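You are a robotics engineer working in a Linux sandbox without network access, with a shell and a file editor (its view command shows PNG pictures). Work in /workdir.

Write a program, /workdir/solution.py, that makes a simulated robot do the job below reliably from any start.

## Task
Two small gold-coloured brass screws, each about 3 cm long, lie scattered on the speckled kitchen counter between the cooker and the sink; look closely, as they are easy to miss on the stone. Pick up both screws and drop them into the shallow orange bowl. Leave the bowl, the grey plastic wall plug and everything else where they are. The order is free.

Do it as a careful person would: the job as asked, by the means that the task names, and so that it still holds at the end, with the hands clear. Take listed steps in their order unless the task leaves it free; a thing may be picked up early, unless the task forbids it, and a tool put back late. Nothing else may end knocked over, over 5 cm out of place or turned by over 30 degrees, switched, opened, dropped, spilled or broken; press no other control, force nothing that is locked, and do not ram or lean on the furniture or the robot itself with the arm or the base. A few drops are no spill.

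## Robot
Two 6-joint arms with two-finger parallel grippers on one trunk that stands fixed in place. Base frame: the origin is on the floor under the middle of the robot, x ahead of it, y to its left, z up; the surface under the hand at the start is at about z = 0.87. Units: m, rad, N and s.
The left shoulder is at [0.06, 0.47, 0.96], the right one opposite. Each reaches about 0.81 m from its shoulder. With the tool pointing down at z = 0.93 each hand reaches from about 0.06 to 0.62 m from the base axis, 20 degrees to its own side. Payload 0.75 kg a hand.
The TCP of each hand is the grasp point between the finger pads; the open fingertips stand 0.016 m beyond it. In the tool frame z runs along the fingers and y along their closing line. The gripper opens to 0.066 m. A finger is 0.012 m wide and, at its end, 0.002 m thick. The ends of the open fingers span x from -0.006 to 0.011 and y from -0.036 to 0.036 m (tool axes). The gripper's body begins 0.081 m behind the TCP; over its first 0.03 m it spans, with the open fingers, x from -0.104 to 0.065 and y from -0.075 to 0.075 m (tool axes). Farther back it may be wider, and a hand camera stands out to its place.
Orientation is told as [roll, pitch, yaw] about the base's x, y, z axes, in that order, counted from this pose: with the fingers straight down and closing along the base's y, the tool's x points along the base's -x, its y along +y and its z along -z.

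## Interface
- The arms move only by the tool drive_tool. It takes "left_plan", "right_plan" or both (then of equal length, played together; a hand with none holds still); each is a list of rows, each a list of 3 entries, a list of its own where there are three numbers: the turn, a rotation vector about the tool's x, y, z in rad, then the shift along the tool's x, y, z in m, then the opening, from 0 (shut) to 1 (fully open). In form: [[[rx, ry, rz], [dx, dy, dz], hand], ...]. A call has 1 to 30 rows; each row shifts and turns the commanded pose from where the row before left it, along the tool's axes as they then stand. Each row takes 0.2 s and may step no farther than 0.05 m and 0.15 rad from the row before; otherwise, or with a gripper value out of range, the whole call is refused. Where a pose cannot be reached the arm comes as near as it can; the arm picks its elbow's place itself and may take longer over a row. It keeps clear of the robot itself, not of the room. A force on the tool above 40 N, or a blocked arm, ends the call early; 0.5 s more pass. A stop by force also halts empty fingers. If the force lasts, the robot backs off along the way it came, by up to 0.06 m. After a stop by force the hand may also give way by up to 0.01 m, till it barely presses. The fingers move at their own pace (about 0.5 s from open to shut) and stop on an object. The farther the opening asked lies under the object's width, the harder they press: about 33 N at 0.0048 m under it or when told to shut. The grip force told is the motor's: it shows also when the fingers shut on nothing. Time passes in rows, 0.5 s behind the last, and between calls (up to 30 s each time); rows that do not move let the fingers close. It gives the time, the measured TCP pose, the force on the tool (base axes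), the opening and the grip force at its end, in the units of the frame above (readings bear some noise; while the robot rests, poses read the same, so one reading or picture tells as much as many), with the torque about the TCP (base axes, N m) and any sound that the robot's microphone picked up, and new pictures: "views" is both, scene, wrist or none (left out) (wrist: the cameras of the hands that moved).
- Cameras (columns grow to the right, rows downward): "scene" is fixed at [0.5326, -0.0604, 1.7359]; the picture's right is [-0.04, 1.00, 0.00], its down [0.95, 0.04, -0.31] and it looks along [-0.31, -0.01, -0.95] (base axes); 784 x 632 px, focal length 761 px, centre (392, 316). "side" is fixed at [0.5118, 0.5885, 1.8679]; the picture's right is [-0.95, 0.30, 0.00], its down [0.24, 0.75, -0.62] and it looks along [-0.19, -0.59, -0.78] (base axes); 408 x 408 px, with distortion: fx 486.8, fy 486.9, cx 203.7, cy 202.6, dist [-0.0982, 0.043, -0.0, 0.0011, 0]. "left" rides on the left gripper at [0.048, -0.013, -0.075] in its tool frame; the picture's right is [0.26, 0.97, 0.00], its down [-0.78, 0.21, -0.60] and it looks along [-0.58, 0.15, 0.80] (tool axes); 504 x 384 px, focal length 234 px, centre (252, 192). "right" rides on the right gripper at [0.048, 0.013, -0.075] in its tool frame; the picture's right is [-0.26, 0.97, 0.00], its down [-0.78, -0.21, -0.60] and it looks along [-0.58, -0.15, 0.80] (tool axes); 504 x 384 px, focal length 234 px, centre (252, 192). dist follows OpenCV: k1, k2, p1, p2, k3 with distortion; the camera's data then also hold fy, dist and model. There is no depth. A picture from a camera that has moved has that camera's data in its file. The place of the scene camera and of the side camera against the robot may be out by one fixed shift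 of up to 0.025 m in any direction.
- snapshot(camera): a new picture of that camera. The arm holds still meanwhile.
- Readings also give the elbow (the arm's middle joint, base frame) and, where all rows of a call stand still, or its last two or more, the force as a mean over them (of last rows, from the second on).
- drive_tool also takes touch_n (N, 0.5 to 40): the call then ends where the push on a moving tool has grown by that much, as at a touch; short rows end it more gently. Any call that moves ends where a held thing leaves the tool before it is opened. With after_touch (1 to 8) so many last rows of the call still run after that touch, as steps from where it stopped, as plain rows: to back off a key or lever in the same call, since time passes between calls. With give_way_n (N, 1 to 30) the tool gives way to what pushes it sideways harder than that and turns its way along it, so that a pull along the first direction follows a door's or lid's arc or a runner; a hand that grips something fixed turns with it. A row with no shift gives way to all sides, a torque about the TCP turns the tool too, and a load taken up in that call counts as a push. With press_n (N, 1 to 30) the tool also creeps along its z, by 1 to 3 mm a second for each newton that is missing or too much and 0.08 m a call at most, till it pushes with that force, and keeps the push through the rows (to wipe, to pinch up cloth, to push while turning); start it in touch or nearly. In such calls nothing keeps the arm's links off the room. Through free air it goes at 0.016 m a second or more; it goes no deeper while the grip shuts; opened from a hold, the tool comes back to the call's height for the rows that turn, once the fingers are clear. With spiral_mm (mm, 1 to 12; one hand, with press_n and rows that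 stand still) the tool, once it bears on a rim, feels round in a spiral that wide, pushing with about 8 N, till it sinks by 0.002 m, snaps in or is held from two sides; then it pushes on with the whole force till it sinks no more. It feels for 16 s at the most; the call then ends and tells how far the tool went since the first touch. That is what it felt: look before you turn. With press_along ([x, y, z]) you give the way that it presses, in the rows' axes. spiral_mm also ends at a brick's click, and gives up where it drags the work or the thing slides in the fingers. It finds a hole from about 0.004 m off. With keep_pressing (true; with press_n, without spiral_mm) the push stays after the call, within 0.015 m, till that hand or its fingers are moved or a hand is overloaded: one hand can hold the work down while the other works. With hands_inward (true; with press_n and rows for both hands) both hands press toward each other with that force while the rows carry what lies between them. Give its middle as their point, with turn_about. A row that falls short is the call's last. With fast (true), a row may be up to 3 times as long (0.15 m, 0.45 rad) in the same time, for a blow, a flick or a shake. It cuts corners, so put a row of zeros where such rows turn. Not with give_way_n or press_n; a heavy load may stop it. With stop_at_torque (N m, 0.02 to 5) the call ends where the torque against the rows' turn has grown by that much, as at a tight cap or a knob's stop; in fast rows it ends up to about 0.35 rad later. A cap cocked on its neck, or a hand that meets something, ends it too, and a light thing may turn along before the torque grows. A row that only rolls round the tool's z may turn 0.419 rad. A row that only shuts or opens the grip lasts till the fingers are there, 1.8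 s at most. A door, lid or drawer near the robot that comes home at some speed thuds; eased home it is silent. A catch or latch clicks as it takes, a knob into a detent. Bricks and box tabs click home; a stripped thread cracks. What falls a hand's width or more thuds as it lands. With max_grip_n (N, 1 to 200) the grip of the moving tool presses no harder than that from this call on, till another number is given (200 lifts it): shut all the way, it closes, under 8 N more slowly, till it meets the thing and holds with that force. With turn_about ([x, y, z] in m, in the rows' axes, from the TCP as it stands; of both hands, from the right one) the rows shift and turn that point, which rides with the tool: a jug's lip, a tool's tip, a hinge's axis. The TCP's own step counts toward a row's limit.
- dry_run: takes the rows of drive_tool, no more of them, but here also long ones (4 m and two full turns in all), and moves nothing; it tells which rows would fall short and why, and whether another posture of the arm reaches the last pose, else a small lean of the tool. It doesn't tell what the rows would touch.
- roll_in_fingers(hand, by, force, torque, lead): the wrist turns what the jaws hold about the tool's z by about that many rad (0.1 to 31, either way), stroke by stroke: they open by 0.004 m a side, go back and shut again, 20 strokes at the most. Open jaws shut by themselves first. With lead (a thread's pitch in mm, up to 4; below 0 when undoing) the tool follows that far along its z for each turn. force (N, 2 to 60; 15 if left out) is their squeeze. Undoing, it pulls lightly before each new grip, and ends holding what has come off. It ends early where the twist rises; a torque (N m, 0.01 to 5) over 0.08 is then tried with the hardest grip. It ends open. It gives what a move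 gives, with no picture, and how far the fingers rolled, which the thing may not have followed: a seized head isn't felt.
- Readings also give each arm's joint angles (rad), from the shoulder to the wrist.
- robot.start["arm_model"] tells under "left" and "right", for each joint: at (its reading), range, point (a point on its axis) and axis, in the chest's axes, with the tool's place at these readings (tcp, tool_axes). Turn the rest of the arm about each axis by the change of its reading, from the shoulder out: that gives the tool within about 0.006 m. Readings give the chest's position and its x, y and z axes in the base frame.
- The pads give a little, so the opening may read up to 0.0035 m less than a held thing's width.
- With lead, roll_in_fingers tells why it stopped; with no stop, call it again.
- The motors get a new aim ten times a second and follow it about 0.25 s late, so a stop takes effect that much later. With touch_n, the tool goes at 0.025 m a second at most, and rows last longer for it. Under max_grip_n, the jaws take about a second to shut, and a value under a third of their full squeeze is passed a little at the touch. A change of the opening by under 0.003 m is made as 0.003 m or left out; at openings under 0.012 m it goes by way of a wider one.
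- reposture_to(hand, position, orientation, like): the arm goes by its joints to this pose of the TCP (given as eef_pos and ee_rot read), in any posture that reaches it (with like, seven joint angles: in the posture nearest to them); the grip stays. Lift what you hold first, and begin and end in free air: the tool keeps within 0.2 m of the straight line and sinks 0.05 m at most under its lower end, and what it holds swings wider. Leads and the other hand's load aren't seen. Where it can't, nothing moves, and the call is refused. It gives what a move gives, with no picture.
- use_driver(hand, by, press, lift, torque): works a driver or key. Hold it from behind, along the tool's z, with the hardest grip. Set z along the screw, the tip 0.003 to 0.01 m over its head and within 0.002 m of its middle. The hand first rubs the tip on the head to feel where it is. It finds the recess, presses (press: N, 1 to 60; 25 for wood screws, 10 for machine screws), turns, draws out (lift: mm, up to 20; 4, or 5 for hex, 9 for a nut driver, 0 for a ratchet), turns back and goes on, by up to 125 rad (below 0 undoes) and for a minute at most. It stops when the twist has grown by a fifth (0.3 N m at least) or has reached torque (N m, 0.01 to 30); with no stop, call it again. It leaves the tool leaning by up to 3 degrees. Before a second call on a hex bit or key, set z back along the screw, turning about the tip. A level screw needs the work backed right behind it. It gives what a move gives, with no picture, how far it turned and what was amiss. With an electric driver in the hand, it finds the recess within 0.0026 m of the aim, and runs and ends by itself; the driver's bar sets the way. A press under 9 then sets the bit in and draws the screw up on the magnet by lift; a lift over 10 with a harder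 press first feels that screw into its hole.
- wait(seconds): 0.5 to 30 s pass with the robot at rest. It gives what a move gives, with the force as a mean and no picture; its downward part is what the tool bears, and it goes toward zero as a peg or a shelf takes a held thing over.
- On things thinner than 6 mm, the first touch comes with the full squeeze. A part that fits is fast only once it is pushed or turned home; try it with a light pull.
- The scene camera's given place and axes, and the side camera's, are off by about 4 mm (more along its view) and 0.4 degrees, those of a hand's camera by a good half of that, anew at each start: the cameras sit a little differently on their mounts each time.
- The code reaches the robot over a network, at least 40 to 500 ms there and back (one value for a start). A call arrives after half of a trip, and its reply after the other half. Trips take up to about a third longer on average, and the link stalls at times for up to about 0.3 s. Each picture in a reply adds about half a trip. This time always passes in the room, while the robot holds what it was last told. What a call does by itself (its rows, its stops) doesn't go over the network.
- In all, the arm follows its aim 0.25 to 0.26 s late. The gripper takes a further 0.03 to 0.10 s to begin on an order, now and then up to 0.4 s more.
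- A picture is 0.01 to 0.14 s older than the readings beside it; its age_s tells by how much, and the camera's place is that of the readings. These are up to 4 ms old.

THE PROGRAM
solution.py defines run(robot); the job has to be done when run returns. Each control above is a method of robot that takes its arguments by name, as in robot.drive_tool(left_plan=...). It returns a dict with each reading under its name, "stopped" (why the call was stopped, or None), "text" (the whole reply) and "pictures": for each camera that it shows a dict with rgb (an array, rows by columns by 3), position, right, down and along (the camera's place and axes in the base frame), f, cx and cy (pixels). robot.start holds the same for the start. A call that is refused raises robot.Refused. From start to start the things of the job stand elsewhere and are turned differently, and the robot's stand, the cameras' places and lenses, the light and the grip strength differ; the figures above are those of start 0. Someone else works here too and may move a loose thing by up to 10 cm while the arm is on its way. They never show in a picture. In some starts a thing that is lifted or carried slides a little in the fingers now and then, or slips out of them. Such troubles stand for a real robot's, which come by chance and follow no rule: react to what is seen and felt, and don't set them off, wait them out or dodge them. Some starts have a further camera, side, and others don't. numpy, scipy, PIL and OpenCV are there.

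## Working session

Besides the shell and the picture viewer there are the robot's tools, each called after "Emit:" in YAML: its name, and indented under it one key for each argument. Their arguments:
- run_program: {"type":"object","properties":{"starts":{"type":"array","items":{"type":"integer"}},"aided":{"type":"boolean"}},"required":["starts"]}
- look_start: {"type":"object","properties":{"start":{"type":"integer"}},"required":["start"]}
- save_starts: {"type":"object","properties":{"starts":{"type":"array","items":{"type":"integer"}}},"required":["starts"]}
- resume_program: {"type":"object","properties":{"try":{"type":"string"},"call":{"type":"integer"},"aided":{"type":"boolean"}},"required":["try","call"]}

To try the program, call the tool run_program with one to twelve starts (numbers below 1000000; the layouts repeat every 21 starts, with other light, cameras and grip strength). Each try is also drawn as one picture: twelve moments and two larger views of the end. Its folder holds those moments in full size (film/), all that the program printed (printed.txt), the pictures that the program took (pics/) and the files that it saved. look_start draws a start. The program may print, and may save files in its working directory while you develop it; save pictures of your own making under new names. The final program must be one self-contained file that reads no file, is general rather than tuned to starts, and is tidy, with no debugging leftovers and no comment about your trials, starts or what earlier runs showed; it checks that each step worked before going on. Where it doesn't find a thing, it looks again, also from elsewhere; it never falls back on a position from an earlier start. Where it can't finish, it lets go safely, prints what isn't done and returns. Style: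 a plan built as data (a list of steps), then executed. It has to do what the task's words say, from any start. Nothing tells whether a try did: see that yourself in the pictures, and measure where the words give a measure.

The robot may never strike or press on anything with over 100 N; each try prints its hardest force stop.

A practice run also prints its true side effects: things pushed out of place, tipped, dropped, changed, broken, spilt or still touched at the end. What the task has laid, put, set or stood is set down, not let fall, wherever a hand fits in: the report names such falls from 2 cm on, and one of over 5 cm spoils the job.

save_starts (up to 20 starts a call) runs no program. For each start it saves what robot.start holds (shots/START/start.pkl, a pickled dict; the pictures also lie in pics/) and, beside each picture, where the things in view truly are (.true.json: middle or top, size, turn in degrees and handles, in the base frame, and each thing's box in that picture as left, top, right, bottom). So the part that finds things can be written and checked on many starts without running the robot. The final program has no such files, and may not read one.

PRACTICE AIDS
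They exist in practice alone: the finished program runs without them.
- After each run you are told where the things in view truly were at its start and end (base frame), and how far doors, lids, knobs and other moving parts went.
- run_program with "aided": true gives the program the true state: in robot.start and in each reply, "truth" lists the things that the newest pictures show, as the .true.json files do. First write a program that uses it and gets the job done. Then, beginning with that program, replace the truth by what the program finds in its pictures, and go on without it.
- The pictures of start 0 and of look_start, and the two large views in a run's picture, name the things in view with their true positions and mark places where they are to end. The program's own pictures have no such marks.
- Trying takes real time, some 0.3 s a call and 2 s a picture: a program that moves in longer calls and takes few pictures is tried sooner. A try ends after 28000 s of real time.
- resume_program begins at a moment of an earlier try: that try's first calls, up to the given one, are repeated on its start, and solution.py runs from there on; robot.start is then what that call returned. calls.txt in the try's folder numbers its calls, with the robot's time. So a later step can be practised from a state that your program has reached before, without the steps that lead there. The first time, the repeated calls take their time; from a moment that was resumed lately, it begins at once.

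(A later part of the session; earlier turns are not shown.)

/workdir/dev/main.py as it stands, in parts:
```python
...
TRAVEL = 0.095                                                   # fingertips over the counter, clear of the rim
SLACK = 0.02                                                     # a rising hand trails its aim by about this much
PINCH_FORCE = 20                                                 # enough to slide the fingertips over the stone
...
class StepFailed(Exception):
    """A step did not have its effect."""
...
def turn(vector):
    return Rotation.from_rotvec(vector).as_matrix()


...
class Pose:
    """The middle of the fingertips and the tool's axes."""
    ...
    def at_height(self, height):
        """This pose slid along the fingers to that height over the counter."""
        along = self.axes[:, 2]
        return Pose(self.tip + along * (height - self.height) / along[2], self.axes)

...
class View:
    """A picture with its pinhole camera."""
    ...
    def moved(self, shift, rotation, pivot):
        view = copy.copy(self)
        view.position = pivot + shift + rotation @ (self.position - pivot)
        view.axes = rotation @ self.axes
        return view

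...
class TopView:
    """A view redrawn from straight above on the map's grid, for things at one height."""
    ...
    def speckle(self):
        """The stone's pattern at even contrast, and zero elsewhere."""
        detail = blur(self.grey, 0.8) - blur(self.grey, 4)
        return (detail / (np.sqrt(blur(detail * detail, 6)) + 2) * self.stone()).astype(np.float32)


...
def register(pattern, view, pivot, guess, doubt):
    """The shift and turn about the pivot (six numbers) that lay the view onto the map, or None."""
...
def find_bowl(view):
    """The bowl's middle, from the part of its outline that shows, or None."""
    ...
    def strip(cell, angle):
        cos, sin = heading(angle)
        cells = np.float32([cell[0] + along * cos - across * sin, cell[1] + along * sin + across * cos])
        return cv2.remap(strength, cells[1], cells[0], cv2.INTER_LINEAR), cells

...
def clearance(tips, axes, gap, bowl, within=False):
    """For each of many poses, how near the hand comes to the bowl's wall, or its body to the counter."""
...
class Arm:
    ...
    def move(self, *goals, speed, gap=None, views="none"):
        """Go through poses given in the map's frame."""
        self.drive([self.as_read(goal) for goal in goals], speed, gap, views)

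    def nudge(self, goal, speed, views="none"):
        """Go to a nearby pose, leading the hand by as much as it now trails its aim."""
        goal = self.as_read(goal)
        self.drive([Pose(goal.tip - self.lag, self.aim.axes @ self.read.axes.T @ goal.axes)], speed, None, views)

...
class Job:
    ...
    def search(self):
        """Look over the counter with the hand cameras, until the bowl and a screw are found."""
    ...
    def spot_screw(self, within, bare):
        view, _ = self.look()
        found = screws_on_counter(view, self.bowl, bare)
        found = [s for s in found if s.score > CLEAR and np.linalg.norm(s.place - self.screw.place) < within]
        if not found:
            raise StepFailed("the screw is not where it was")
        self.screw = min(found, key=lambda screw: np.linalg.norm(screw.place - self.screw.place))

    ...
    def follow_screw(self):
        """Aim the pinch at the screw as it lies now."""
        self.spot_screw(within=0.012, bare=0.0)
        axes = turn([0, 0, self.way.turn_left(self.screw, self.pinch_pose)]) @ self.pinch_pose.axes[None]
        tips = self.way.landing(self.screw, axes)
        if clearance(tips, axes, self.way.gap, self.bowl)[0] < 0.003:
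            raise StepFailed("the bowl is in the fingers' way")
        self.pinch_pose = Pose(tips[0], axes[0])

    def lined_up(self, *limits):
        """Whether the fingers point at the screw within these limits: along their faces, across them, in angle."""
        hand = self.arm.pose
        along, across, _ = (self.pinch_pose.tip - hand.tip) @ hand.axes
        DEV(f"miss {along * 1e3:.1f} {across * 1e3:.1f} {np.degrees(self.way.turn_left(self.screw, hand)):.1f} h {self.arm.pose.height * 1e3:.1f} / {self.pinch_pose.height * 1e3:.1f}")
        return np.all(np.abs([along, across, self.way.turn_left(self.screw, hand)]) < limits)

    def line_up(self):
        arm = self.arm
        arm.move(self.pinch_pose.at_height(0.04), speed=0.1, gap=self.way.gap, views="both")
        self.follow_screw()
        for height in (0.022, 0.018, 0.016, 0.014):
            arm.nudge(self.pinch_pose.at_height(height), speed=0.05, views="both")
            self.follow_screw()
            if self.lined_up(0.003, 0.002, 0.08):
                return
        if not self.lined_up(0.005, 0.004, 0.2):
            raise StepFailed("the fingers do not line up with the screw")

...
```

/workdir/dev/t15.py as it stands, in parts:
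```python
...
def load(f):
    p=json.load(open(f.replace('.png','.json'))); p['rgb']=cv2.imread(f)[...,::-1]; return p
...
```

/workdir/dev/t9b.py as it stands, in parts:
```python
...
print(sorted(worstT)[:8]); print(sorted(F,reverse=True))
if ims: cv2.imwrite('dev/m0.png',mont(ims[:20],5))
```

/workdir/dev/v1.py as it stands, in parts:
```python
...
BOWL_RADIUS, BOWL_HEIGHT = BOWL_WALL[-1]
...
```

Emit:
run_program:
  starts: [200,201,202,203,204,205,206,207,208,209,210,211]

```text
start 200: the program ran to its end; ended at 91 s after 43 calls; force stops 0; side effects: none; picture: runs/022_start200/film.png
truly, at the start (base frame, m): wood screw middle [0.309, 0.232, 0.873], turned -64.0 degrees; bowl middle [0.454, 0.082, 0.896], turned 92.0 degrees; wood screw middle [0.292, 0.154, 0.873], turned 148.0 degrees; front right burner knob middle [0.264, 0.37, 0.735], turned to 0.0 degrees (shut 0.0, open 160.0); wall plug middle [0.46, -0.027, 0.873], turned -30.0 degrees; milk jug middle [0.633, 0.451, 0.94], turned -110.0 degrees; back right burner knob middle [0.264, 0.47, 0.735], turned to 0.0 degrees (shut 0.0, open 160.0)
truly, at the end (base frame, m): wood screw middle [0.459, 0.09, 0.878], turned -138.0 degrees; bowl middle [0.454, 0.082, 0.896], turned 91.0 degrees; wood screw middle [0.441, 0.074, 0.878], turned -137.0 degrees; milk jug middle [0.633, 0.451, 0.94], turned -110.0 degrees; back right burner knob middle [0.264, 0.47, 0.735], turned to 0.0 degrees (shut 0.0, open 160.0); back left burner knob middle [0.264, 0.57, 0.735], turned to 0.0 degrees (shut 0.0, open 160.0); front right burner knob middle [0.264, 0.37, 0.735], turned to 0.0 degrees (shut 0.0, open 160.0)
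truly, parts that move: front right burner knob turns from 0 (shut) to 160 (open) degrees: 0 at the start, 0 to 0 on the way, 0 at the end; back right burner knob turns from 0 (shut) to 160 (open) degrees: 0 at the start, 0 to 0 on the way, 0 at the end; back left burner knob turns from 0 (shut) to 160 (open) degrees: 0 at the start, 0 to 0 on the way, 0 at the end; pot cupboard door turns from 0 (shut) to 95 (open) degrees: 0 at the start, 0 to 0 on the way, 0 at the end
Done: both screws are in the bowl.

start 201: the program ran to its end; ended at 93 s after 40 calls; force stops 0; side effects: none; picture: runs/022_start201/film.png
truly, at the start (base frame, m): wood screw middle [0.444, 0.08, 0.873], turned -60.0 degrees; bowl middle [0.566, 0.069, 0.896], turned 109.0 degrees; wood screw middle [0.431, -0.001, 0.873], turned -128.0 degrees; wall plug middle [0.584, -0.16, 0.873], turned -30.0 degrees
truly, at the end (base frame, m): wood screw middle [0.574, 0.081, 0.878], turned -132.0 degrees; bowl middle [0.566, 0.069, 0.896], turned 109.0 degrees; wood screw middle [0.554, 0.065, 0.878], turned -125.0 degrees; milk jug middle [0.633, 0.451, 0.94], turned -110.0 degrees; back left burner knob middle [0.264, 0.57, 0.735], turned to 0.0 degrees (shut 0.0, open 160.0)
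truly, parts that move: back right burner knob turns from 0 (shut) to 160 (open) degrees: 0 at the start, 0 to 0 on the way, 0 at the end; back left burner knob turns from 0 (shut) to 160 (open) degrees: 0 at the start, 0 to 0 on the way, 0 at the end; front right burner knob turns from 0 (shut) to 160 (open) degrees: 0 at the start, 0 to 0 on the way, 0 at the end; pot cupboard door turns from 0 (shut) to 95 (open) degrees: 0 at the start, 0 to 0 on the way, 0 at the end
Done: both screws are in the bowl.

start 202: the program ran to its end; ended at 128 s after 48 calls; force stops 0; side effects: orange tub was pushed out of place; picture: runs/022_start202/film.png
truly, at the start (base frame, m): wood screw middle [0.475, 0.063, 0.873], turned -117.0 degrees; bowl middle [0.59, 0.073, 0.896], turned -174.0 degrees; wood screw middle [0.457, 0.023, 0.873], turned 131.0 degrees; wall plug middle [0.629, -0.16, 0.873], turned -30.0 degrees
truly, at the end (base frame, m): wood screw middle [0.505, 0.136, 0.878], turned -121.0 degrees; bowl middle [0.521, 0.139, 0.896], turned -158.0 degrees; wood screw middle [0.524, 0.153, 0.878], turned 61.0 degrees
truly, parts that move: back right burner knob turns from 0 (shut) to 160 (open) degrees: 0 at the start, 0 to 0 on the way, 0 at the end; back left burner knob turns from 0 (shut) to 160 (open) degrees: 0 at the start, 0 to 0 on the way, 0 at the end; front right burner knob turns from 0 (shut) to 160 (open) degrees: 0 at the start, 0 to 0 on the way, 0 at the end; pot cupboard door turns from 0 (shut) to 95 (open) degrees: 0 at the start, 0 to 0 on the way, 0 at the end
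Could not line the fingers up with it: the bowl is in the fingers' way.
Done: both screws are in the bowl.

start 203: the program ran to its end; ended at 90 s after 41 calls; force stops 0; side effects: none; picture: runs/022_start203/film.png
truly, at the start (base frame, m): wood screw middle [0.331, -0.177, 0.873], turned -154.0 degrees; bowl middle [0.505, -0.055, 0.896], turned -103.0 degrees; wood screw middle [0.328, -0.287, 0.873], turned 11.0 degrees; wall plug middle [0.46, -0.276, 0.873], turned -30.0 degrees; milk jug middle [0.633, 0.401, 0.94], turned -110.0 degrees; back left burner knob middle [0.264, 0.52, 0.735], turned to 0.0 degrees (shut 0.0, open 160.0); back right burner knob middle [0.264, 0.42, 0.735], turned to 0.0 degrees (shut 0.0, open 160.0); sponge middle [0.5, -0.51, 0.729]; front left burner knob middle [0.264, 0.62, 0.735], turned to 0.0 degrees (shut 0.0, open 160.0); front right burner knob middle [0.264, 0.32, 0.735], turned to 0.0 degrees (shut 0.0, open 160.0)
truly, at the end (base frame, m): wood screw middle [0.496, -0.047, 0.878], turned 131.0 degrees; bowl middle [0.505, -0.055, 0.896], turned -103.0 degrees; wood screw middle [0.507, -0.066, 0.878], turned -47.0 degrees; wall plug middle [0.46, -0.276, 0.873], turned -30.0 degrees; milk jug middle [0.633, 0.401, 0.94], turned -110.0 degrees; back left burner knob middle [0.264, 0.52, 0.735], turned to 0.0 degrees (shut 0.0, open 160.0); back right burner knob middle [0.264, 0.42, 0.735], turned to 0.0 degrees (shut 0.0, open 160.0); front left burner knob middle [0.264, 0.62, 0.735], turned to 0.0 degrees (shut 0.0, open 160.0); front right burner knob middle [0.264, 0.32, 0.735], turned to 0.0 degrees (shut 0.0, open 160.0)
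truly, parts that move: back left burner knob turns from 0 (shut) to 160 (open) degrees: 0 at the start, 0 to 0 on the way, 0 at the end; back right burner knob turns from 0 (shut) to 160 (open) degrees: 0 at the start, 0 to 0 on the way, 0 at the end; front left burner knob turns from 0 (shut) to 160 (open) degrees: 0 at the start, 0 to 0 on the way, 0 at the end; front right burner knob turns from 0 (shut) to 160 (open) degrees: 0 at the start, 0 to 0 on the way, 0 at the end; pot cupboard door turns from 0 (shut) to 95 (open) degrees: 0 at the start, 0 to 0 on the way, 0 at the end; left sink cupboard door turns from 0 (shut) to 95 (open) degrees: 0 at the start, 0 to 0 on the way, 0 at the end
Done: both screws are in the bowl.

start 204: the program ran to its end; ended at 81 s after 42 calls; force stops 0; side effects: none; picture: runs/022_start204/film.png
truly, at the start (base frame, m): wood screw middle [0.301, 0.164, 0.873], turned 85.0 degrees; bowl middle [0.556, 0.123, 0.896], turned -107.0 degrees; wood screw middle [0.29, 0.021, 0.873], turned 87.0 degrees; front right burner knob middle [0.264, 0.32, 0.735], turned to 0.0 degrees (shut 0.0, open 160.0)
truly, at the end (base frame, m): wood screw middle [0.566, 0.14, 0.878], turned -135.0 degrees; bowl middle [0.556, 0.123, 0.896], turned -107.0 degrees; wood screw middle [0.551, 0.123, 0.878], turned -124.0 degrees; milk jug middle [0.633, 0.401, 0.94], turned -110.0 degrees; back left burner knob middle [0.264, 0.52, 0.735], turned to 0.0 degrees (shut 0.0, open 160.0); back right burner knob middle [0.264, 0.42, 0.735], turned to 0.0 degrees (shut 0.0, open 160.0); front right burner knob middle [0.264, 0.32, 0.735], turned to 0.0 degrees (shut 0.0, open 160.0)
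truly, parts that move: front right burner knob turns from 0 (shut) to 160 (open) degrees: 0 at the start, 0 to 0 on the way, 0 at the end; back right burner knob turns from 0 (shut) to 160 (open) degrees: 0 at the start, 0 to 0 on the way, 0 at the end; back left burner knob turns from 0 (shut) to 160 (open) degrees: 0 at the start, 0 to 0 on the way, 0 at the end; front left burner knob turns from 0 (shut) to 160 (open) degrees: 0 at the start, 0 to 0 on the way, 0 at the end; pot cupboard door turns from 0 (shut) to 95 (open) degrees: 0 at the start, 0 to 0 on the way, 0 at the end
Done: both screws are in the bowl.

start 205: the program ran to its end; ended at 88 s after 45 calls; force stops 0; side effects: none; picture: runs/022_start205/film.png
truly, at the start (base frame, m): wood screw middle [0.317, 0.02, 0.873], turned 87.0 degrees; bowl middle [0.484, -0.071, 0.896], turned 105.0 degrees; wood screw middle [0.336, -0.185, 0.873], turned 19.0 degrees; wall plug middle [0.46, -0.228, 0.873], turned -30.0 degrees
truly, at the end (base frame, m): wood screw middle [0.496, -0.088, 0.878], turned -48.0 degrees; bowl middle [0.484, -0.071, 0.896], turned 105.0 degrees; wood screw middle [0.472, -0.069, 0.878], turned -49.0 degrees; wall plug middle [0.46, -0.228, 0.873], turned -30.0 degrees; milk jug middle [0.633, 0.451, 0.94], turned -110.0 degrees; back right burner knob middle [0.264, 0.47, 0.735], turned to 0.0 degrees (shut 0.0, open 160.0); back left burner knob middle [0.264, 0.57, 0.735], turned to 0.0 degrees (shut 0.0, open 160.0); front right burner knob middle [0.264, 0.37, 0.735], turned to 0.0 degrees (shut 0.0, open 160.0)
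truly, parts that move: back right burner knob turns from 0 (shut) to 160 (open) degrees: 0 at the start, 0 to 0 on the way, 0 at the end; back left burner knob turns from 0 (shut) to 160 (open) degrees: 0 at the start, 0 to 0 on the way, 0 at the end; front right burner knob turns from 0 (shut) to 160 (open) degrees: 0 at the start, 0 to 0 on the way, 0 at the end; pot cupboard door turns from 0 (shut) to 95 (open) degrees: 0 at the start, 0 to 0 on the way, 0 at the end; left sink cupboard door turns from 0 (shut) to 95 (open) degrees: 0 at the start, 0 to 0 on the way, 0 at the end
Done: both screws are in the bowl.

start 206: the program ran to its end; ended at 95 s after 49 calls; force stops 0; side effects: none; picture: runs/022_start206/film.png
truly, at the start (base frame, m): wood screw middle [0.286, 0.089, 0.873], turned -145.0 degrees; bowl middle [0.41, 0.105, 0.896], turned 63.0 degrees; wood screw middle [0.281, 0.031, 0.873], turned -155.0 degrees; wall plug middle [0.416, -0.16, 0.873], turned -30.0 degrees; front right burner knob middle [0.264, 0.37, 0.735], turned to 0.0 degrees (shut 0.0, open 160.0)
truly, at the end (base frame, m): wood screw middle [0.409, 0.112, 0.878], turned -131.0 degrees; bowl middle [0.41, 0.105, 0.896], turned 63.0 degrees; wood screw middle [0.398, 0.099, 0.878], turned -138.0 degrees; back right burner knob middle [0.264, 0.47, 0.735], turned to 0.0 degrees (shut 0.0, open 160.0); back left burner knob middle [0.264, 0.57, 0.735], turned to 0.0 degrees (shut 0.0, open 160.0); front right burner knob middle [0.264, 0.37, 0.735], turned to 0.0 degrees (shut 0.0, open 160.0); wall plug middle [0.416, -0.16, 0.873], turned -30.0 degrees
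truly, parts that move: front right burner knob turns from 0 (shut) to 160 (open) degrees: 0 at the start, 0 to 0 on the way, 0 at the end; back right burner knob turns from 0 (shut) to 160 (open) degrees: 0 at the start, 0 to 0 on the way, 0 at the end; back left burner knob turns from 0 (shut) to 160 (open) degrees: 0 at the start, 0 to 0 on the way, 0 at the end; pot cupboard door turns from 0 (shut) to 95 (open) degrees: 0 at the start, 0 to 0 on the way, 0 at the end
Done: both screws are in the bowl.

start 207: the program ran to its end; ended at 84 s after 44 calls; force stops 0; side effects: none; picture: runs/022_start207/film.png
truly, at the start (base frame, m): wood screw middle [0.319, 0.097, 0.873], turned -64.0 degrees; bowl middle [0.549, 0.096, 0.896], turned 14.0 degrees; wood screw middle [0.308, 0.008, 0.873], turned 5.0 degrees; wall plug middle [0.46, -0.069, 0.873], turned -30.0 degrees
truly, at the end (base frame, m): wood screw middle [0.554, 0.106, 0.878], turned -128.0 degrees; bowl middle [0.549, 0.096, 0.896], turned 14.0 degrees; wood screw middle [0.539, 0.089, 0.878], turned 52.0 degrees; milk jug middle [0.633, 0.451, 0.94], turned -110.0 degrees
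truly, parts that move: back right burner knob turns from 0 (shut) to 160 (open) degrees: 0 at the start, 0 to 0 on the way, 0 at the end; front right burner knob turns from 0 (shut) to 160 (open) degrees: 0 at the start, 0 to 0 on the way, 0 at the end; back left burner knob turns from 0 (shut) to 160 (open) degrees: 0 at the start, 0 to 0 on the way, 0 at the end; pot cupboard door turns from 0 (shut) to 95 (open) degrees: 0 at the start, 0 to 0 on the way, 0 at the end
Done: both screws are in the bowl.

start 208: the program ran to its end; ended at 73 s after 38 calls; force stops 0; side effects: none; picture: runs/022_start208/film.png
truly, at the start (base frame, m): wood screw middle [0.333, 0.208, 0.873], turned -106.0 degrees; bowl middle [0.57, 0.104, 0.896], turned 15.0 degrees; wood screw middle [0.336, 0.171, 0.873], turned 118.0 degrees
truly, at the end (base frame, m): wood screw middle [0.567, 0.097, 0.878], turned -124.0 degrees; bowl middle [0.57, 0.104, 0.896], turned 15.0 degrees; wood screw middle [0.579, 0.113, 0.878], turned 56.0 degrees; milk jug middle [0.633, 0.451, 0.94], turned -110.0 degrees; back right burner knob middle [0.264, 0.47, 0.735], turned to 0.0 degrees (shut 0.0, open 160.0); front right burner knob middle [0.264, 0.37, 0.735], turned to 0.0 degrees (shut 0.0, open 160.0); back left burner knob middle [0.264, 0.57, 0.735], turned to 0.0 degrees (shut 0.0, open 160.0)
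truly, parts that move: back right burner knob turns from 0 (shut) to 160 (open) degrees: 0 at the start, 0 to 0 on the way, 0 at the end; front right burner knob turns from 0 (shut) to 160 (open) degrees: 0 at the start, 0 to 0 on the way, 0 at the end; back left burner knob turns from 0 (shut) to 160 (open) degrees: 0 at the start, 0 to 0 on the way, 0 at the end
Done: both screws are in the bowl.

start 209: the program ran to its end; ended at 91 s after 41 calls; force stops 0; side effects: none; picture: runs/022_start209/film.png
truly, at the start (base frame, m): wood screw middle [0.324, 0.249, 0.873], turned -17.0 degrees; bowl middle [0.494, 0.128, 0.896], turned -144.0 degrees; wood screw middle [0.334, 0.065, 0.873], turned -29.0 degrees; front right burner knob middle [0.264, 0.37, 0.735], turned to 0.0 degrees (shut 0.0, open 160.0); milk jug middle [0.633, 0.451, 0.94], turned -110.0 degrees; wall plug middle [0.46, -0.015, 0.873], turned -30.0 degrees
truly, at the end (base frame, m): wood screw middle [0.489, 0.118, 0.878], turned 48.0 degrees; bowl middle [0.494, 0.128, 0.896], turned -144.0 degrees; wood screw middle [0.503, 0.135, 0.878], turned 62.0 degrees
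truly, parts that move: front right burner knob turns from 0 (shut) to 160 (open) degrees: 0 at the start, 0 to 0 on the way, 0 at the end; back right burner knob turns from 0 (shut) to 160 (open) degrees: 0 at the start, 0 to 0 on the way, 0 at the end; back left burner knob turns from 0 (shut) to 160 (open) degrees: 0 at the start, 0 to 0 on the way, 0 at the end
Done: both screws are in the bowl.

start 210: the program ran to its end; ended at 80 s after 39 calls; force stops 0; side effects: none; picture: runs/022_start210/film.png
truly, at the start (base frame, m): wood screw middle [0.329, -0.055, 0.873], turned -113.0 degrees; bowl middle [0.463, -0.044, 0.896], turned 13.0 degrees; wood screw middle [0.319, -0.104, 0.873], turned -19.0 degrees; wall plug middle [0.46, -0.22, 0.873], turned -30.0 degrees
truly, at the end (base frame, m): wood screw middle [0.463, -0.047, 0.878], turned 133.0 degrees; bowl middle [0.463, -0.044, 0.896], turned 13.0 degrees; wood screw middle [0.441, -0.03, 0.878], turned 136.0 degrees; wall plug middle [0.46, -0.22, 0.873], turned -30.0 degrees; milk jug middle [0.633, 0.451, 0.94], turned -110.0 degrees; back right burner knob middle [0.264, 0.47, 0.735], turned to 0.0 degrees (shut 0.0, open 160.0); back left burner knob middle [0.264, 0.57, 0.735], turned to 0.0 degrees (shut 0.0, open 160.0); front right burner knob middle [0.264, 0.37, 0.735], turned to 0.0 degrees (shut 0.0, open 160.0)
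truly, parts that move: back right burner knob turns from 0 (shut) to 160 (open) degrees: 0 at the start, 0 to 0 on the way, 0 at the end; back left burner knob turns from 0 (shut) to 160 (open) degrees: 0 at the start, 0 to 0 on the way, 0 at the end; front right burner knob turns from 0 (shut) to 160 (open) degrees: 0 at the start, 0 to 0 on the way, 0 at the end; pot cupboard door turns from 0 (shut) to 95 (open) degrees: 0 at the start, 0 to 0 on the way, 0 at the end
Done: both screws are in the bowl.

start 211: the program ran to its end; ended at 90 s after 40 calls; force stops 0; side effects: none; picture: runs/022_start211/film.png
truly, at the start (base frame, m): wood screw middle [0.374, 0.22, 0.873], turned 19.0 degrees; bowl middle [0.491, 0.202, 0.896], turned 95.0 degrees; wood screw middle [0.357, 0.139, 0.873], turned 66.0 degrees; front right burner knob middle [0.314, 0.42, 0.735], turned to 0.0 degrees (shut 0.0, open 160.0); wall plug middle [0.51, 0.005, 0.873], turned -30.0 degrees
truly, at the end (base frame, m): wood screw middle [0.496, 0.209, 0.878], turned 58.0 degrees; bowl middle [0.491, 0.202, 0.896], turned 95.0 degrees; wood screw middle [0.483, 0.192, 0.878], turned 58.0 degrees; front right burner knob middle [0.314, 0.42, 0.735], turned to 0.0 degrees (shut 0.0, open 160.0); back right burner knob middle [0.314, 0.52, 0.735], turned to 0.0 degrees (shut 0.0, open 160.0); milk jug middle [0.683, 0.501, 0.94], turned -110.0 degrees
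truly, parts that move: front right burner knob turns from 0 (shut) to 160 (open) degrees: 0 at the start, 0 to 0 on the way, 0 at the end; back right burner knob turns from 0 (shut) to 160 (open) degrees: 0 at the start, 0 to 0 on the way, 0 at the end; back left burner knob turns from 0 (shut) to 160 (open) degrees: 0 at the start, 0 to 0 on the way, 0 at the end; pot cupboard door turns from 0 (shut) to 95 (open) degrees: 0 at the start, 0 to 0 on the way, 0 at the end
Done: both screws are in the bowl.
```

```bash
cd /workdir && md5sum solution.py && ls runs/022_start202 runs/022_start202/pics runs/022_start202/film && cut -c1-220 runs/022_start202/calls.txt && cat runs/022_start202/printed.txt
```

```text
b893c191e119d8a0ccd090f87ddbc74c  solution.py
runs/022_start202:
calls.txt
film
film.png
pics
printed.txt
solution.py

runs/022_start202/film:
00_0s.png
01_12s.png
02_22s.png
03_31s.png
04_44s.png
05_55s.png
06_63s.png
07_76s.png
08_90s.png
09_103s.png
10_114s.png
11_128s.png

runs/022_start202/pics:
000_left.json
000_left.png
000_right.json
000_right.png
000_scene.json
000_scene.png
000_side.json
000_side.png
004_scene.json
004_scene.png
005_left.json
005_left.png
005_scene.json
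005_scene.png
006_left.json
006_left.png
006_scene.json
006_scene.png
010_scene.json
010_scene.png
011_left.json
011_left.png
011_scene.json
011_scene.png
012_left.json
012_left.png
012_scene.json
012_scene.png
013_left.json
013_left.png
013_scene.json
013_scene.png
022_left.json
022_left.png
022_scene.json
022_scene.png
023_left.json
023_left.png
023_scene.json
023_scene.png
025_left.json
025_left.png
025_scene.json
025_scene.png
029_left.json
029_left.png
029_scene.json
029_scene.png
031_scene.json
031_scene.png
032_left.json
032_left.png
032_scene.json
032_scene.png
033_left.json
033_left.png
033_scene.json
033_scene.png
035_left.json
035_left.png
035_scene.json
035_scene.png
036_left.json
036_left.png
036_scene.json
036_scene.png
037_left.json
037_left.png
037_scene.json
037_scene.png
046_left.json
046_left.png
046_scene.json
046_scene.png
047_left.json
047_left.png
047_scene.json
047_scene.png
049_left.json
049_left.png
049_scene.json
049_scene.png
052_left.json
052_left.png
052_scene.json
052_scene.png
055_scene.json
055_scene.png
1 2.6 s drive_tool
2 6.0 s drive_tool
3 6.4 s snapshot
4 11.9 s drive_tool
5 15.1 s drive_tool
6 18.1 s drive_tool
7 21.7 s drive_tool
8 22.2 s snapshot
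9 27.5 s drive_tool
10 30.6 s drive_tool
11 33.3 s drive_tool
12 35.9 s drive_tool
13 37.2 s drive_tool
14 38.6 s drive_tool
15 40.0 s drive_tool
16 41.3 s drive_tool
17 43.6 s drive_tool
18 45.8 s drive_tool
19 50.5 s drive_tool
20 53.4 s drive_tool
21 55.1 s drive_tool
22 58.5 s drive_tool
23 61.1 s drive_tool
24 63.0 s drive_tool
25 67.4 s drive_tool
26 67.9 s snapshot
27 71.9 s drive_tool
28 75.6 s drive_tool
29 79.5 s drive_tool
30 83.5 s drive_tool
31 87.2 s drive_tool
32 90.0 s drive_tool
33 92.8 s drive_tool
34 94.2 s drive_tool
35 95.5 s drive_tool
36 96.9 s drive_tool
37 98.3 s drive_tool
38 101.2 s drive_tool
39 103.4 s drive_tool
40 109.1 s drive_tool
41 111.9 s drive_tool
42 113.7 s drive_tool
43 117.2 s drive_tool
44 119.6 s drive_tool
45 121.7 s drive_tool
46 124.2 s drive_tool
47 127.6 s drive_tool
48 128.1 s snapshot
Could not line the fingers up with it: the bowl is in the fingers' way.
Done: both screws are in the bowl.
```

View /workdir/runs/022_start202/film.png

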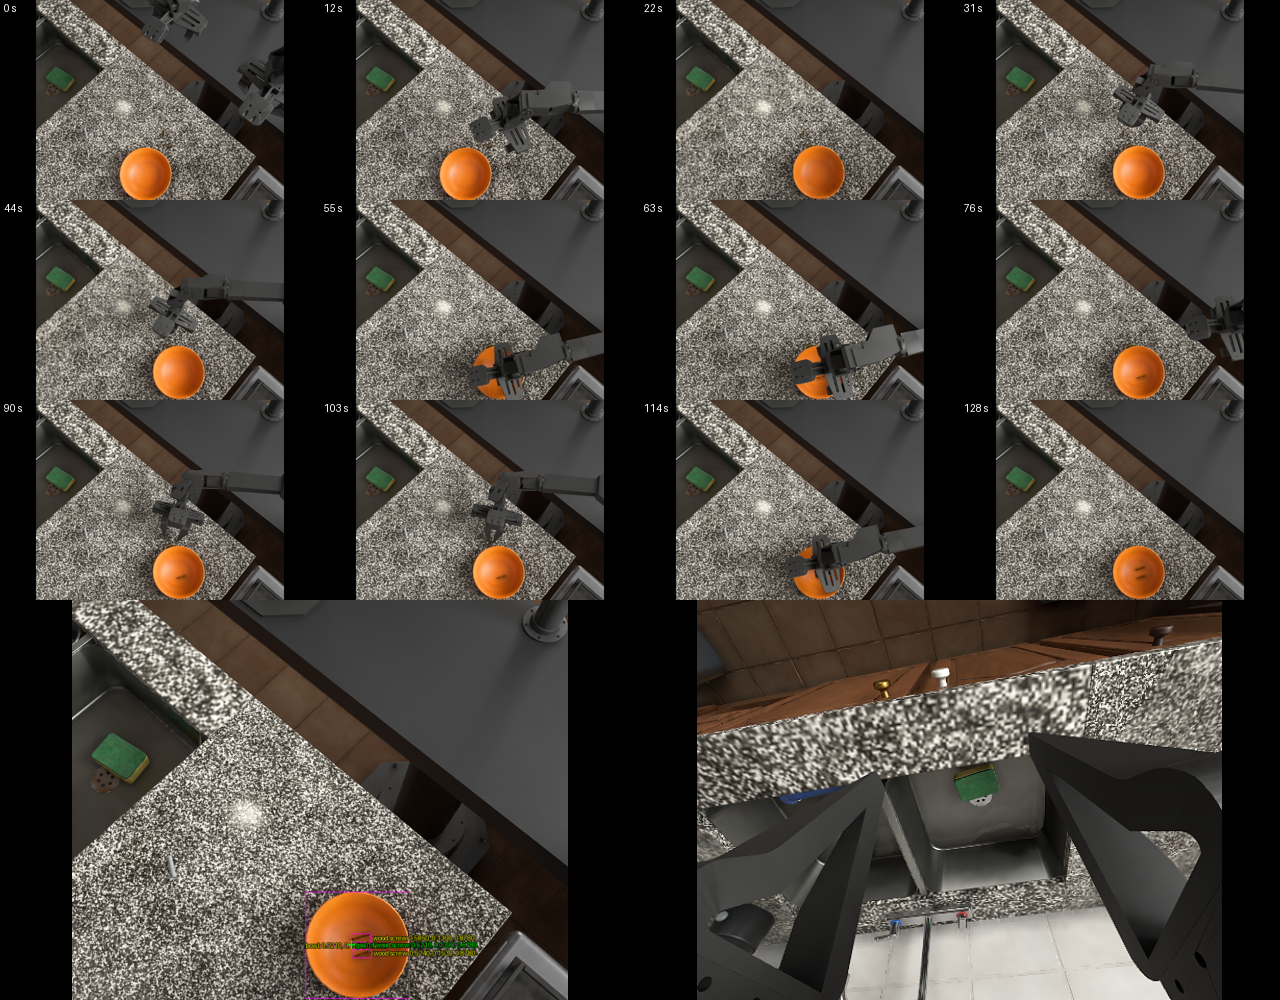

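```bash
cd /workdir && python - <<'EOF'
import cv2,numpy as np
d='runs/022_start202/pics/'
rows=[]
for n in ('004','005','006','010'):
    s=cv2.imread(d+n+'_scene.png'); s=cv2.resize(s,(int(s.shape[1]*420/s.shape[0]),420))
    cv2.putText(s,n,(5,25),0,0.9,(0,255,255),2); rows.append(s)
top=np.hstack(rows[:3])
h=[cv2.resize(cv2.imread(d+n+'_left.png'),(rows[0].shape[1],420)) for n in ('005','006')]
bot=np.hstack([rows[3]]+h)
cv2.imwrite('dev/m0.png',np.vstack([top,bot]))
EOF
for n in 005 006; do cat runs/022_start202/pics/${n}_left.json | tr -d ' \n' | cut -c1-400; echo; done
```

```text
{"position":[0.389,0.1044,1.0458],"right":[0.1929,0.981,-0.0227],"down":[0.6523,-0.1108,0.7498],"along":[0.733,-0.1594,-0.6612],"f":234.4,"cx":252.0,"cy":192.0,"age_s":0.05}

{"position":[0.4056,0.0904,0.9935],"right":[0.2207,0.9718,-0.0831],"down":[0.6423,-0.0807,0.7622],"along":[0.734,-0.2216,-0.642],"f":234.4,"cx":252.0,"cy":192.0,"age_s":0.052}
```

View /workdir/dev/m0.png

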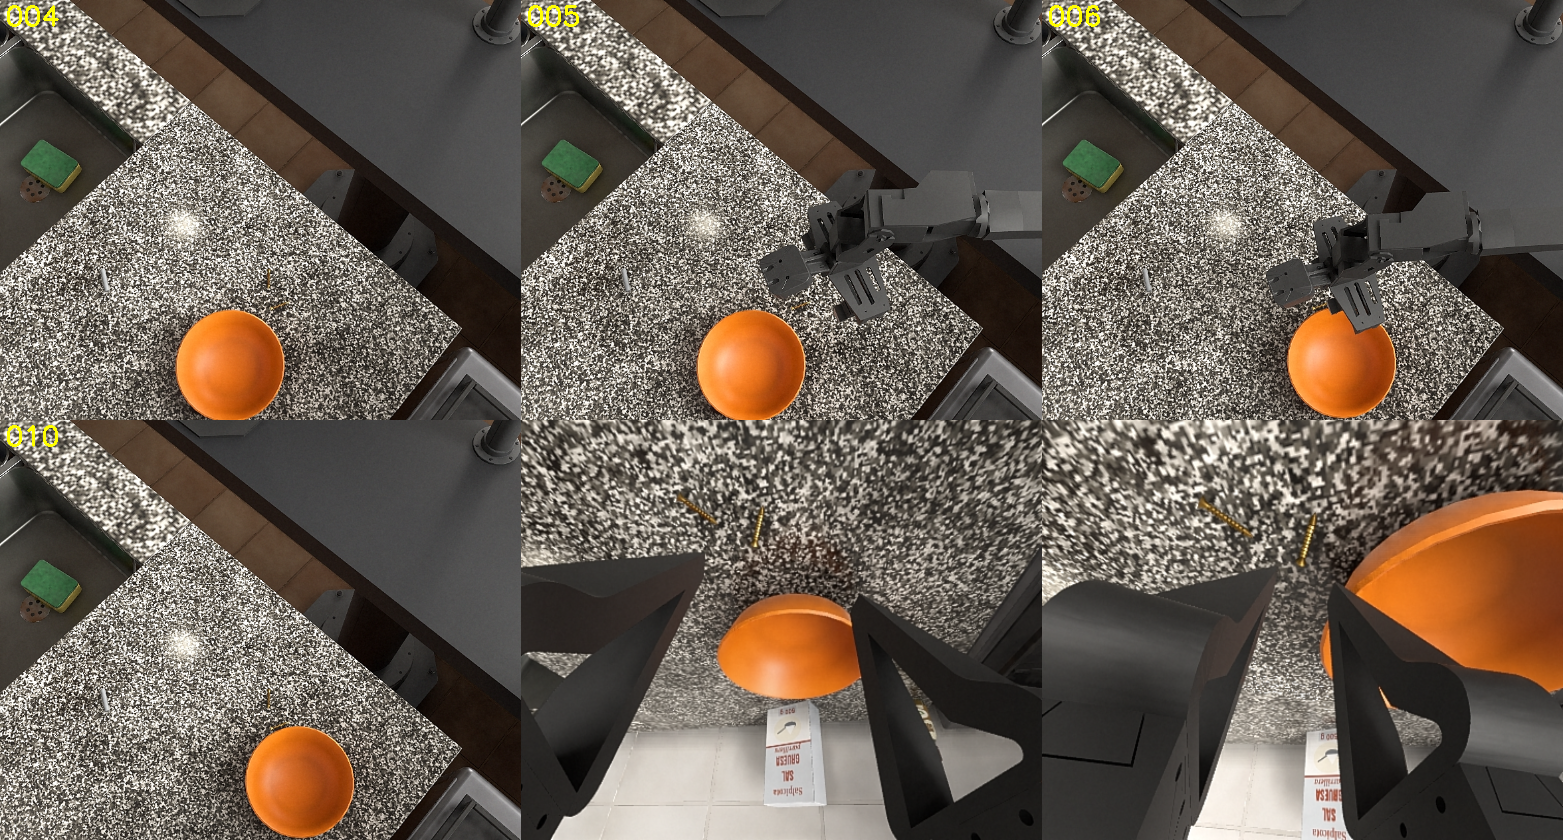

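```bash
cd /workdir && cp solution.py dev/final_a.py && cat > dev/t16.py <<'EOF'
import sys,json,pickle,numpy as np,importlib.util,os,cv2
os.chdir('/tmp')
spec=importlib.util.spec_from_file_location('m','/workdir/dev/main.py'); m=importlib.util.module_from_spec(spec); sys.modules['m']=m; spec.loader.exec_module(m)
os.chdir('/workdir')
d=sys.argv[1]+'/pics/'
import glob
for f in sorted(glob.glob(d+'*_scene.png')):
    j=json.load(open(f[:-3]+'json')); j['rgb']=cv2.imread(f)[...,::-1]
    b=m.find_bowl(m.View(j)); print(f[-13:-10], None if b is None else (b*1e3).round(1))
EOF
python dev/t16.py runs/022_start202
cat > solution.py <<'EOF'
def run(robot):
    s = robot.start
    print({k: s[k] for k in s if k.startswith("left_") or k in ("time", "stopped")})
    print(s["text"][:200], s["text"][-200:])
    print([t for t in s.get("truth", []) if "bowl" in str(t)])
    r = robot.wait(seconds=1)
    print(r["left_wrist_force"], r["left_eef_pos"])
EOF
```

```text
000 [581.9  94.8]
004 [581.7  95. ]
005 [581.9  94.8]
006 [514.4 160.4]
010 [514.1 160.5]
011 [514.5 160.1]
012 [514.5 160.1]
013 [514.5 160.1]
022 [514.5 160.1]
023 [514.  160.4]
025 [513.9 160.5]
029 [514.2 160.1]
031 [514.1 160.5]
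032 [514.5 160.2]
033 [514.3 160.3]
035 [514.6 160.1]
036 [514.5 160.1]
037 [514.5 160.1]
046 [514.5 160.1]
047 [514.4 160. ]
049 [514.5 160.1]
052 [514.1 160.7]
055 [514.1 160.5]
```

Emit:
resume_program:
  try: "022_start202"
  call: 5
  aided: true

```text
start 202: the program ran to its end; ended at 18 s after 1 calls; force stops 0; side effects: orange tub was pushed out of place; picture: runs/023_start202/film.png
truly, at the start (base frame, m): wood screw middle [0.475, 0.063, 0.873], turned -117.0 degrees; bowl middle [0.59, 0.073, 0.896], turned -174.0 degrees; wood screw middle [0.457, 0.023, 0.873], turned 131.0 degrees; wall plug middle [0.629, -0.16, 0.873], turned -30.0 degrees
truly, at the end (base frame, m): wood screw middle [0.475, 0.063, 0.873], turned -117.0 degrees; bowl middle [0.521, 0.139, 0.896], turned -158.0 degrees; wood screw middle [0.457, 0.023, 0.873], turned 131.0 degrees; wall plug middle [0.629, -0.16, 0.873], turned -30.0 degrees; salt box middle [0.82, 0.04, 0.94], turned -70.0 degrees
truly, parts that move: back right burner knob turns from 0 (shut) to 160 (open) degrees: 0 at the start, 0 to 0 on the way, 0 at the end; back left burner knob turns from 0 (shut) to 160 (open) degrees: 0 at the start, 0 to 0 on the way, 0 at the end; front right burner knob turns from 0 (shut) to 160 (open) degrees: 0 at the start, 0 to 0 on the way, 0 at the end
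{'stopped': None, 'time': 15.1, 'left_eef_pos': [0.4684, 0.0702, 0.9309], 'left_ee_rot': [-0.024, -0.245, -0.47], 'left_wrist_force': [-3.5, 1.3, 4.3], 'left_ft_torque': [0.31, 0.17, 0.02], 'left_width': 0.0241, 'left_grasp_force': 0.1, 'left_joint angles': [0.794, 0.641, 0.0, 1.065, -0.058, 1.199, 0.337], 'left_elbow': [0.219, 0.308, 1.165]}
time: 15.1
left_eef_pos: [0.4684, 0.0702, 0.9309]
left_ee_rot: [-0.024, -0.245, -0.47]
left_wrist_force: [-3.5, 1.3, 4.3]
left_ft_torque: [0.31, 0.17, 0.02]
left_width: 0.0241
left_grasp_force: 0.1
le ight_elbow: [0.0141, -0.469, 1.262]
left joints allow a turn about the tool's z of: [3.316, -2.618]
chest position: [0.0, -0.0001, 0.96]
chest axes: [[1.0, 0.0, 0.0], [0.0, 1.0, 0.0], [0.0, 0.0, 1.0]]
[{'name': 'bowl', 'centre': [0.521, 0.139, 0.896], 'size': [0.15, 0.143, 0.051], 'yaw': -158.0, 'tilt': 0, 'foot_top_z': [0.87, 0.921]}]
[3.4, -5.1, 5.7] [0.4693, 0.0695, 0.9304]
```

Emit:
resume_program:
  try: "022_start202"
  call: 8
  aided: true

```text
start 202: the program ran to its end; ended at 25 s after 1 calls; force stops 0; side effects: orange tub was pushed out of place; picture: runs/024_start202/film.png
truly, at the start (base frame, m): wood screw middle [0.475, 0.063, 0.873], turned -117.0 degrees; bowl middle [0.59, 0.073, 0.896], turned -174.0 degrees; wood screw middle [0.457, 0.023, 0.873], turned 131.0 degrees; wall plug middle [0.629, -0.16, 0.873], turned -30.0 degrees
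truly, at the end (base frame, m): wood screw middle [0.475, 0.063, 0.873], turned -117.0 degrees; bowl middle [0.521, 0.139, 0.896], turned -158.0 degrees; wood screw middle [0.457, 0.023, 0.873], turned 131.0 degrees; back right burner knob middle [0.314, 0.47, 0.735], turned to 0.0 degrees (shut 0.0, open 160.0); front right burner knob middle [0.314, 0.37, 0.735], turned to 0.0 degrees (shut 0.0, open 160.0); back left burner knob middle [0.314, 0.57, 0.735], turned to 0.0 degrees (shut 0.0, open 160.0); milk jug middle [0.683, 0.451, 0.94], turned -110.0 degrees
truly, parts that move: back right burner knob turns from 0 (shut) to 160 (open) degrees: 0 at the start, 0 to 0 on the way, 0 at the end; back left burner knob turns from 0 (shut) to 160 (open) degrees: 0 at the start, 0 to 0 on the way, 0 at the end; front right burner knob turns from 0 (shut) to 160 (open) degrees: 0 at the start, 0 to 0 on the way, 0 at the end
{'stopped': None, 'time': 22.2, 'left_eef_pos': [0.3123, 0.4528, 1.1391], 'left_ee_rot': [-0.021, 0.063, -0.016], 'left_wrist_force': [0.8, -2.4, -7.6], 'left_ft_torque': [-0.05, -0.35, 0.02], 'left_width': 0.0657, 'left_grasp_force': 0.1, 'left_joint angles': [0.051, -0.279, 0.0, 1.602, 0.024, 1.881, 0.04], 'left_elbow': [0.035, 0.471, 1.265]}
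taken taken
[{'name': 'bowl', 'centre': [0.521, 0.139, 0.896], 'size': [0.15, 0.143, 0.051], 'yaw': -158.0, 'tilt': 0, 'foot_top_z': [0.87, 0.921]}]
[2.6, -1.3, -6.2] [0.3124, 0.4527, 1.1399]
```

```bash
cd /workdir && cp dev/final_a.py solution.py && cat > dev/t17.py <<'EOF'
import sys,json,pickle,numpy as np,importlib.util,os,cv2
os.chdir('/tmp')
spec=importlib.util.spec_from_file_location('m','/workdir/dev/main.py'); m=importlib.util.module_from_spec(spec); sys.modules['m']=m; spec.loader.exec_module(m)
os.chdir('/workdir')
from scipy.spatial.transform import Rotation
d='runs/022_start202/pics/'
def V(n):
    j=json.load(open(d+n+'.json')); j['rgb']=cv2.imread(d+n+'.png')[...,::-1]; return m.View(j)
pat=m.TopView(V('004_scene')).speckle()
axes=Rotation.from_euler('xyz',[-0.024,-0.245,-0.47]).as_matrix()@m.TOOL_DOWN
tip=np.array([0.4684,0.0702,0.9309])+axes@m.TIP
v=V('006_left'); e=m.register(pat,v,tip,np.zeros(6),np.repeat((0.03,0.08),3))
T=tip+e[:3]; A=m.turn(e[3:])@axes
b0=m.find_bowl(V('005_scene')); b1=m.find_bowl(V('006_scene')); bh=m.find_bowl(v.moved(e[:3],m.turn(e[3:]),tip))
print('tip',T.round(4),'height',round(T[2]-m.COUNTER,4),'bowl before',b0.round(4),'after',b1.round(4),'by hand camera',bh)
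for name,b in (('old place',b0),('new place',b1)):
    print(name,[ (round(h,3), round(float(m.clearance(m.Pose(T,A).at_height(h).tip[None],A[None],0.024,b)[0])*1e3,1)) for h in (0.095,0.08,0.07,0.065,0.06,0.055,0.05,T[2]-m.COUNTER)])
EOF
python dev/t17.py; grep -l . runs/*/dev.txt | wc -l
python - <<'EOF'
import cv2
a=cv2.imread('/workdir/runs/022_start202/pics/006_left.png'); b=cv2.imread('/workdir/runs/022_start202/pics/006_side.png') 
cv2.imwrite('/workdir/dev/m1.png',cv2.resize(a,None,fx=2,fy=2,interpolation=cv2.INTER_CUBIC))
EOF
```

```text
tip [0.4626 0.0866 0.9156] height 0.0456 bowl before [0.5819 0.0948] after [0.5144 0.1604] by hand camera None
old place [(0.095, 65.8), (0.08, 53.1), (0.07, 45.7), (0.065, 42.4), (0.06, 39.6), (0.055, 37.2), (0.05, 34.8), (np.float64(0.046), 32.5)]
new place [(0.095, 43.2), (0.08, 28.3), (0.07, 18.4), (0.065, 13.6), (0.06, 9.0), (0.055, 5.2), (0.05, 2.3), (np.float64(0.046), 1.9)]
81[ WARN:0@0.015] global loadsave.cpp:275 findDecoder imread_('/workdir/runs/022_start202/pics/006_side.png'): can't open/read file: check file path/integrity
```

View /workdir/dev/m1.png

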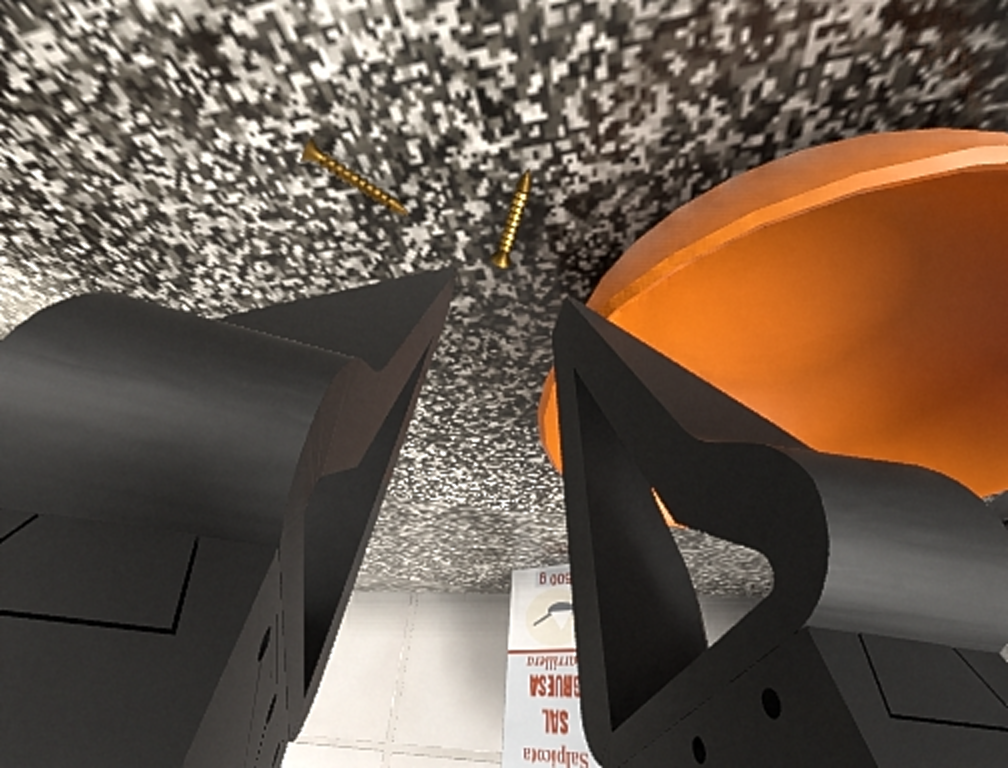

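```bash
cd /workdir && python - <<'EOF'
import glob,re,numpy as np
D=[];miss=0;n=0
for f in sorted(glob.glob('runs/01[4-9]*/dev.txt')+glob.glob('runs/02*/dev.txt')):
    step=None;last=None;got=True
    for l in open(f):
        l=l.strip()
        if l.startswith('=='): step=l[3:]
        elif l.startswith('reg'):
            pass
        elif l.startswith('bowl'):
            b=np.array(l[l.index('[')+1:l.index(']')].split(),float); s=int(re.search(r'sectors (\d+)',l).group(1))
            if s>=14:
                if step=='line the fingers up with it' and last is not None: D.append((np.linalg.norm(b-last)*1e3,f[5:-8],s))
                last=b; got=True
        elif l.startswith('t') and step=='line the fingers up with it':
            n+=1; got=False
        elif l.startswith('bars') and step=='line the fingers up with it' and not got: miss+=1
d=np.array([x[0] for x in D]); print(len(d),'looks',n,'bowl unseen',miss,np.percentile(d,[50,90,95]).round(1)); print([(round(a,1),b,c) for a,b,c in sorted(D)[-22:]])
EOF
```

```text
307 looks 307 bowl unseen 0 [0.1 0.4 0.5]
[(np.float64(0.4), '019_start100', 29), (np.float64(0.4), '019_start100', 28), (np.float64(0.4), '019_start101', 29), (np.float64(0.5), '014_start106', 31), (np.float64(0.5), '019_start101', 25), (np.float64(0.5), '021_start109', 32), (np.float64(0.5), '016_start109', 36), (np.float64(0.5), '017_start100', 34), (np.float64(0.5), '017_start100', 34), (np.float64(0.5), '021_start101', 23), (np.float64(0.6), '017_start101', 27), (np.float64(0.6), '019_start101', 27), (np.float64(0.7), '014_start101', 27), (np.float64(0.7), '014_start107', 36), (np.float64(0.7), '021_start101', 29), (np.float64(0.7), '021_start109', 32), (np.float64(1.0), '016_start109', 36), (np.float64(14.9), '021_start101', 32), (np.float64(52.2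), '017_start108', 36), (np.float64(69.7), '021_start101', 31), (np.float64(93.8), '021_start111', 36), (np.float64(93.8), '017_start105', 28)]
```

```bash
cd /workdir && cp dev/main.py dev/main_v7.py && python - <<'EOF'
p='dev/main.py'; s=open(p).read()
s=s.replace('''SLACK = 0.02  ''','''OVER_RIM = BOWL_HEIGHT + 0.012                                   # below this, the hand goes only from look to look
SLACK = 0.02  ''',1)
s=s.replace('''        """Aim the pinch at the screw as it lies now."""
        self.spot_screw(within=0.012, bare=0.0)
''','''        """Aim the pinch at the screw as it lies now, unless the bowl no longer stands as it was planned for."""
        expected = self.bowl
        self.spot_screw(within=0.012, bare=0.0)
        if np.linalg.norm(self.bowl - expected) > 0.01:
            self.tries.pop()
            raise StepFailed("the bowl has moved")
''')
s=s.replace('''        arm.move(self.pinch_pose.at_height(0.04), speed=0.1, gap=self.way.gap, views="both")
        self.follow_screw()
        for height in (0.022, 0.018, 0.016, 0.014):
            arm.nudge(self.pinch_pose.at_height(height), speed=0.05, views="both")
            self.follow_screw()
            if self.lined_up(0.003, 0.002, 0.08):
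''','''        arm.move(self.pinch_pose.at_height(OVER_RIM), speed=0.1, gap=self.way.gap, views="both")
        self.follow_screw()
        for height in (0.04, 0.022, 0.018, 0.016, 0.014):
            arm.nudge(self.pinch_pose.at_height(height), speed=0.05, views="both")
            self.follow_screw()
            if height < 0.03 and self.lined_up(0.003, 0.002, 0.08):
''')
open(p,'w').write(s)
EOF
diff dev/main_v7.py dev/main.py; cp dev/main.py solution.py
```

```text
30a31
> OVER_RIM = BOWL_HEIGHT + 0.012                                   # below this, the hand goes only from look to look
736c737,738
<         """Aim the pinch at the screw as it lies now."""
---
>         """Aim the pinch at the screw as it lies now, unless the bowl no longer stands as it was planned for."""
>         expected = self.bowl
737a740,742
>         if np.linalg.norm(self.bowl - expected) > 0.01:
>             self.tries.pop()
>             raise StepFailed("the bowl has moved")
753c758
<         arm.move(self.pinch_pose.at_height(0.04), speed=0.1, gap=self.way.gap, views="both")
---
>         arm.move(self.pinch_pose.at_height(OVER_RIM), speed=0.1, gap=self.way.gap, views="both")
755c760
<         for height in (0.022, 0.018, 0.016, 0.014):
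---
>         for height in (0.04, 0.022, 0.018, 0.016, 0.014):
758c763
<             if self.lined_up(0.003, 0.002, 0.08):
---
>             if height < 0.03 and self.lined_up(0.003, 0.002, 0.08):
```

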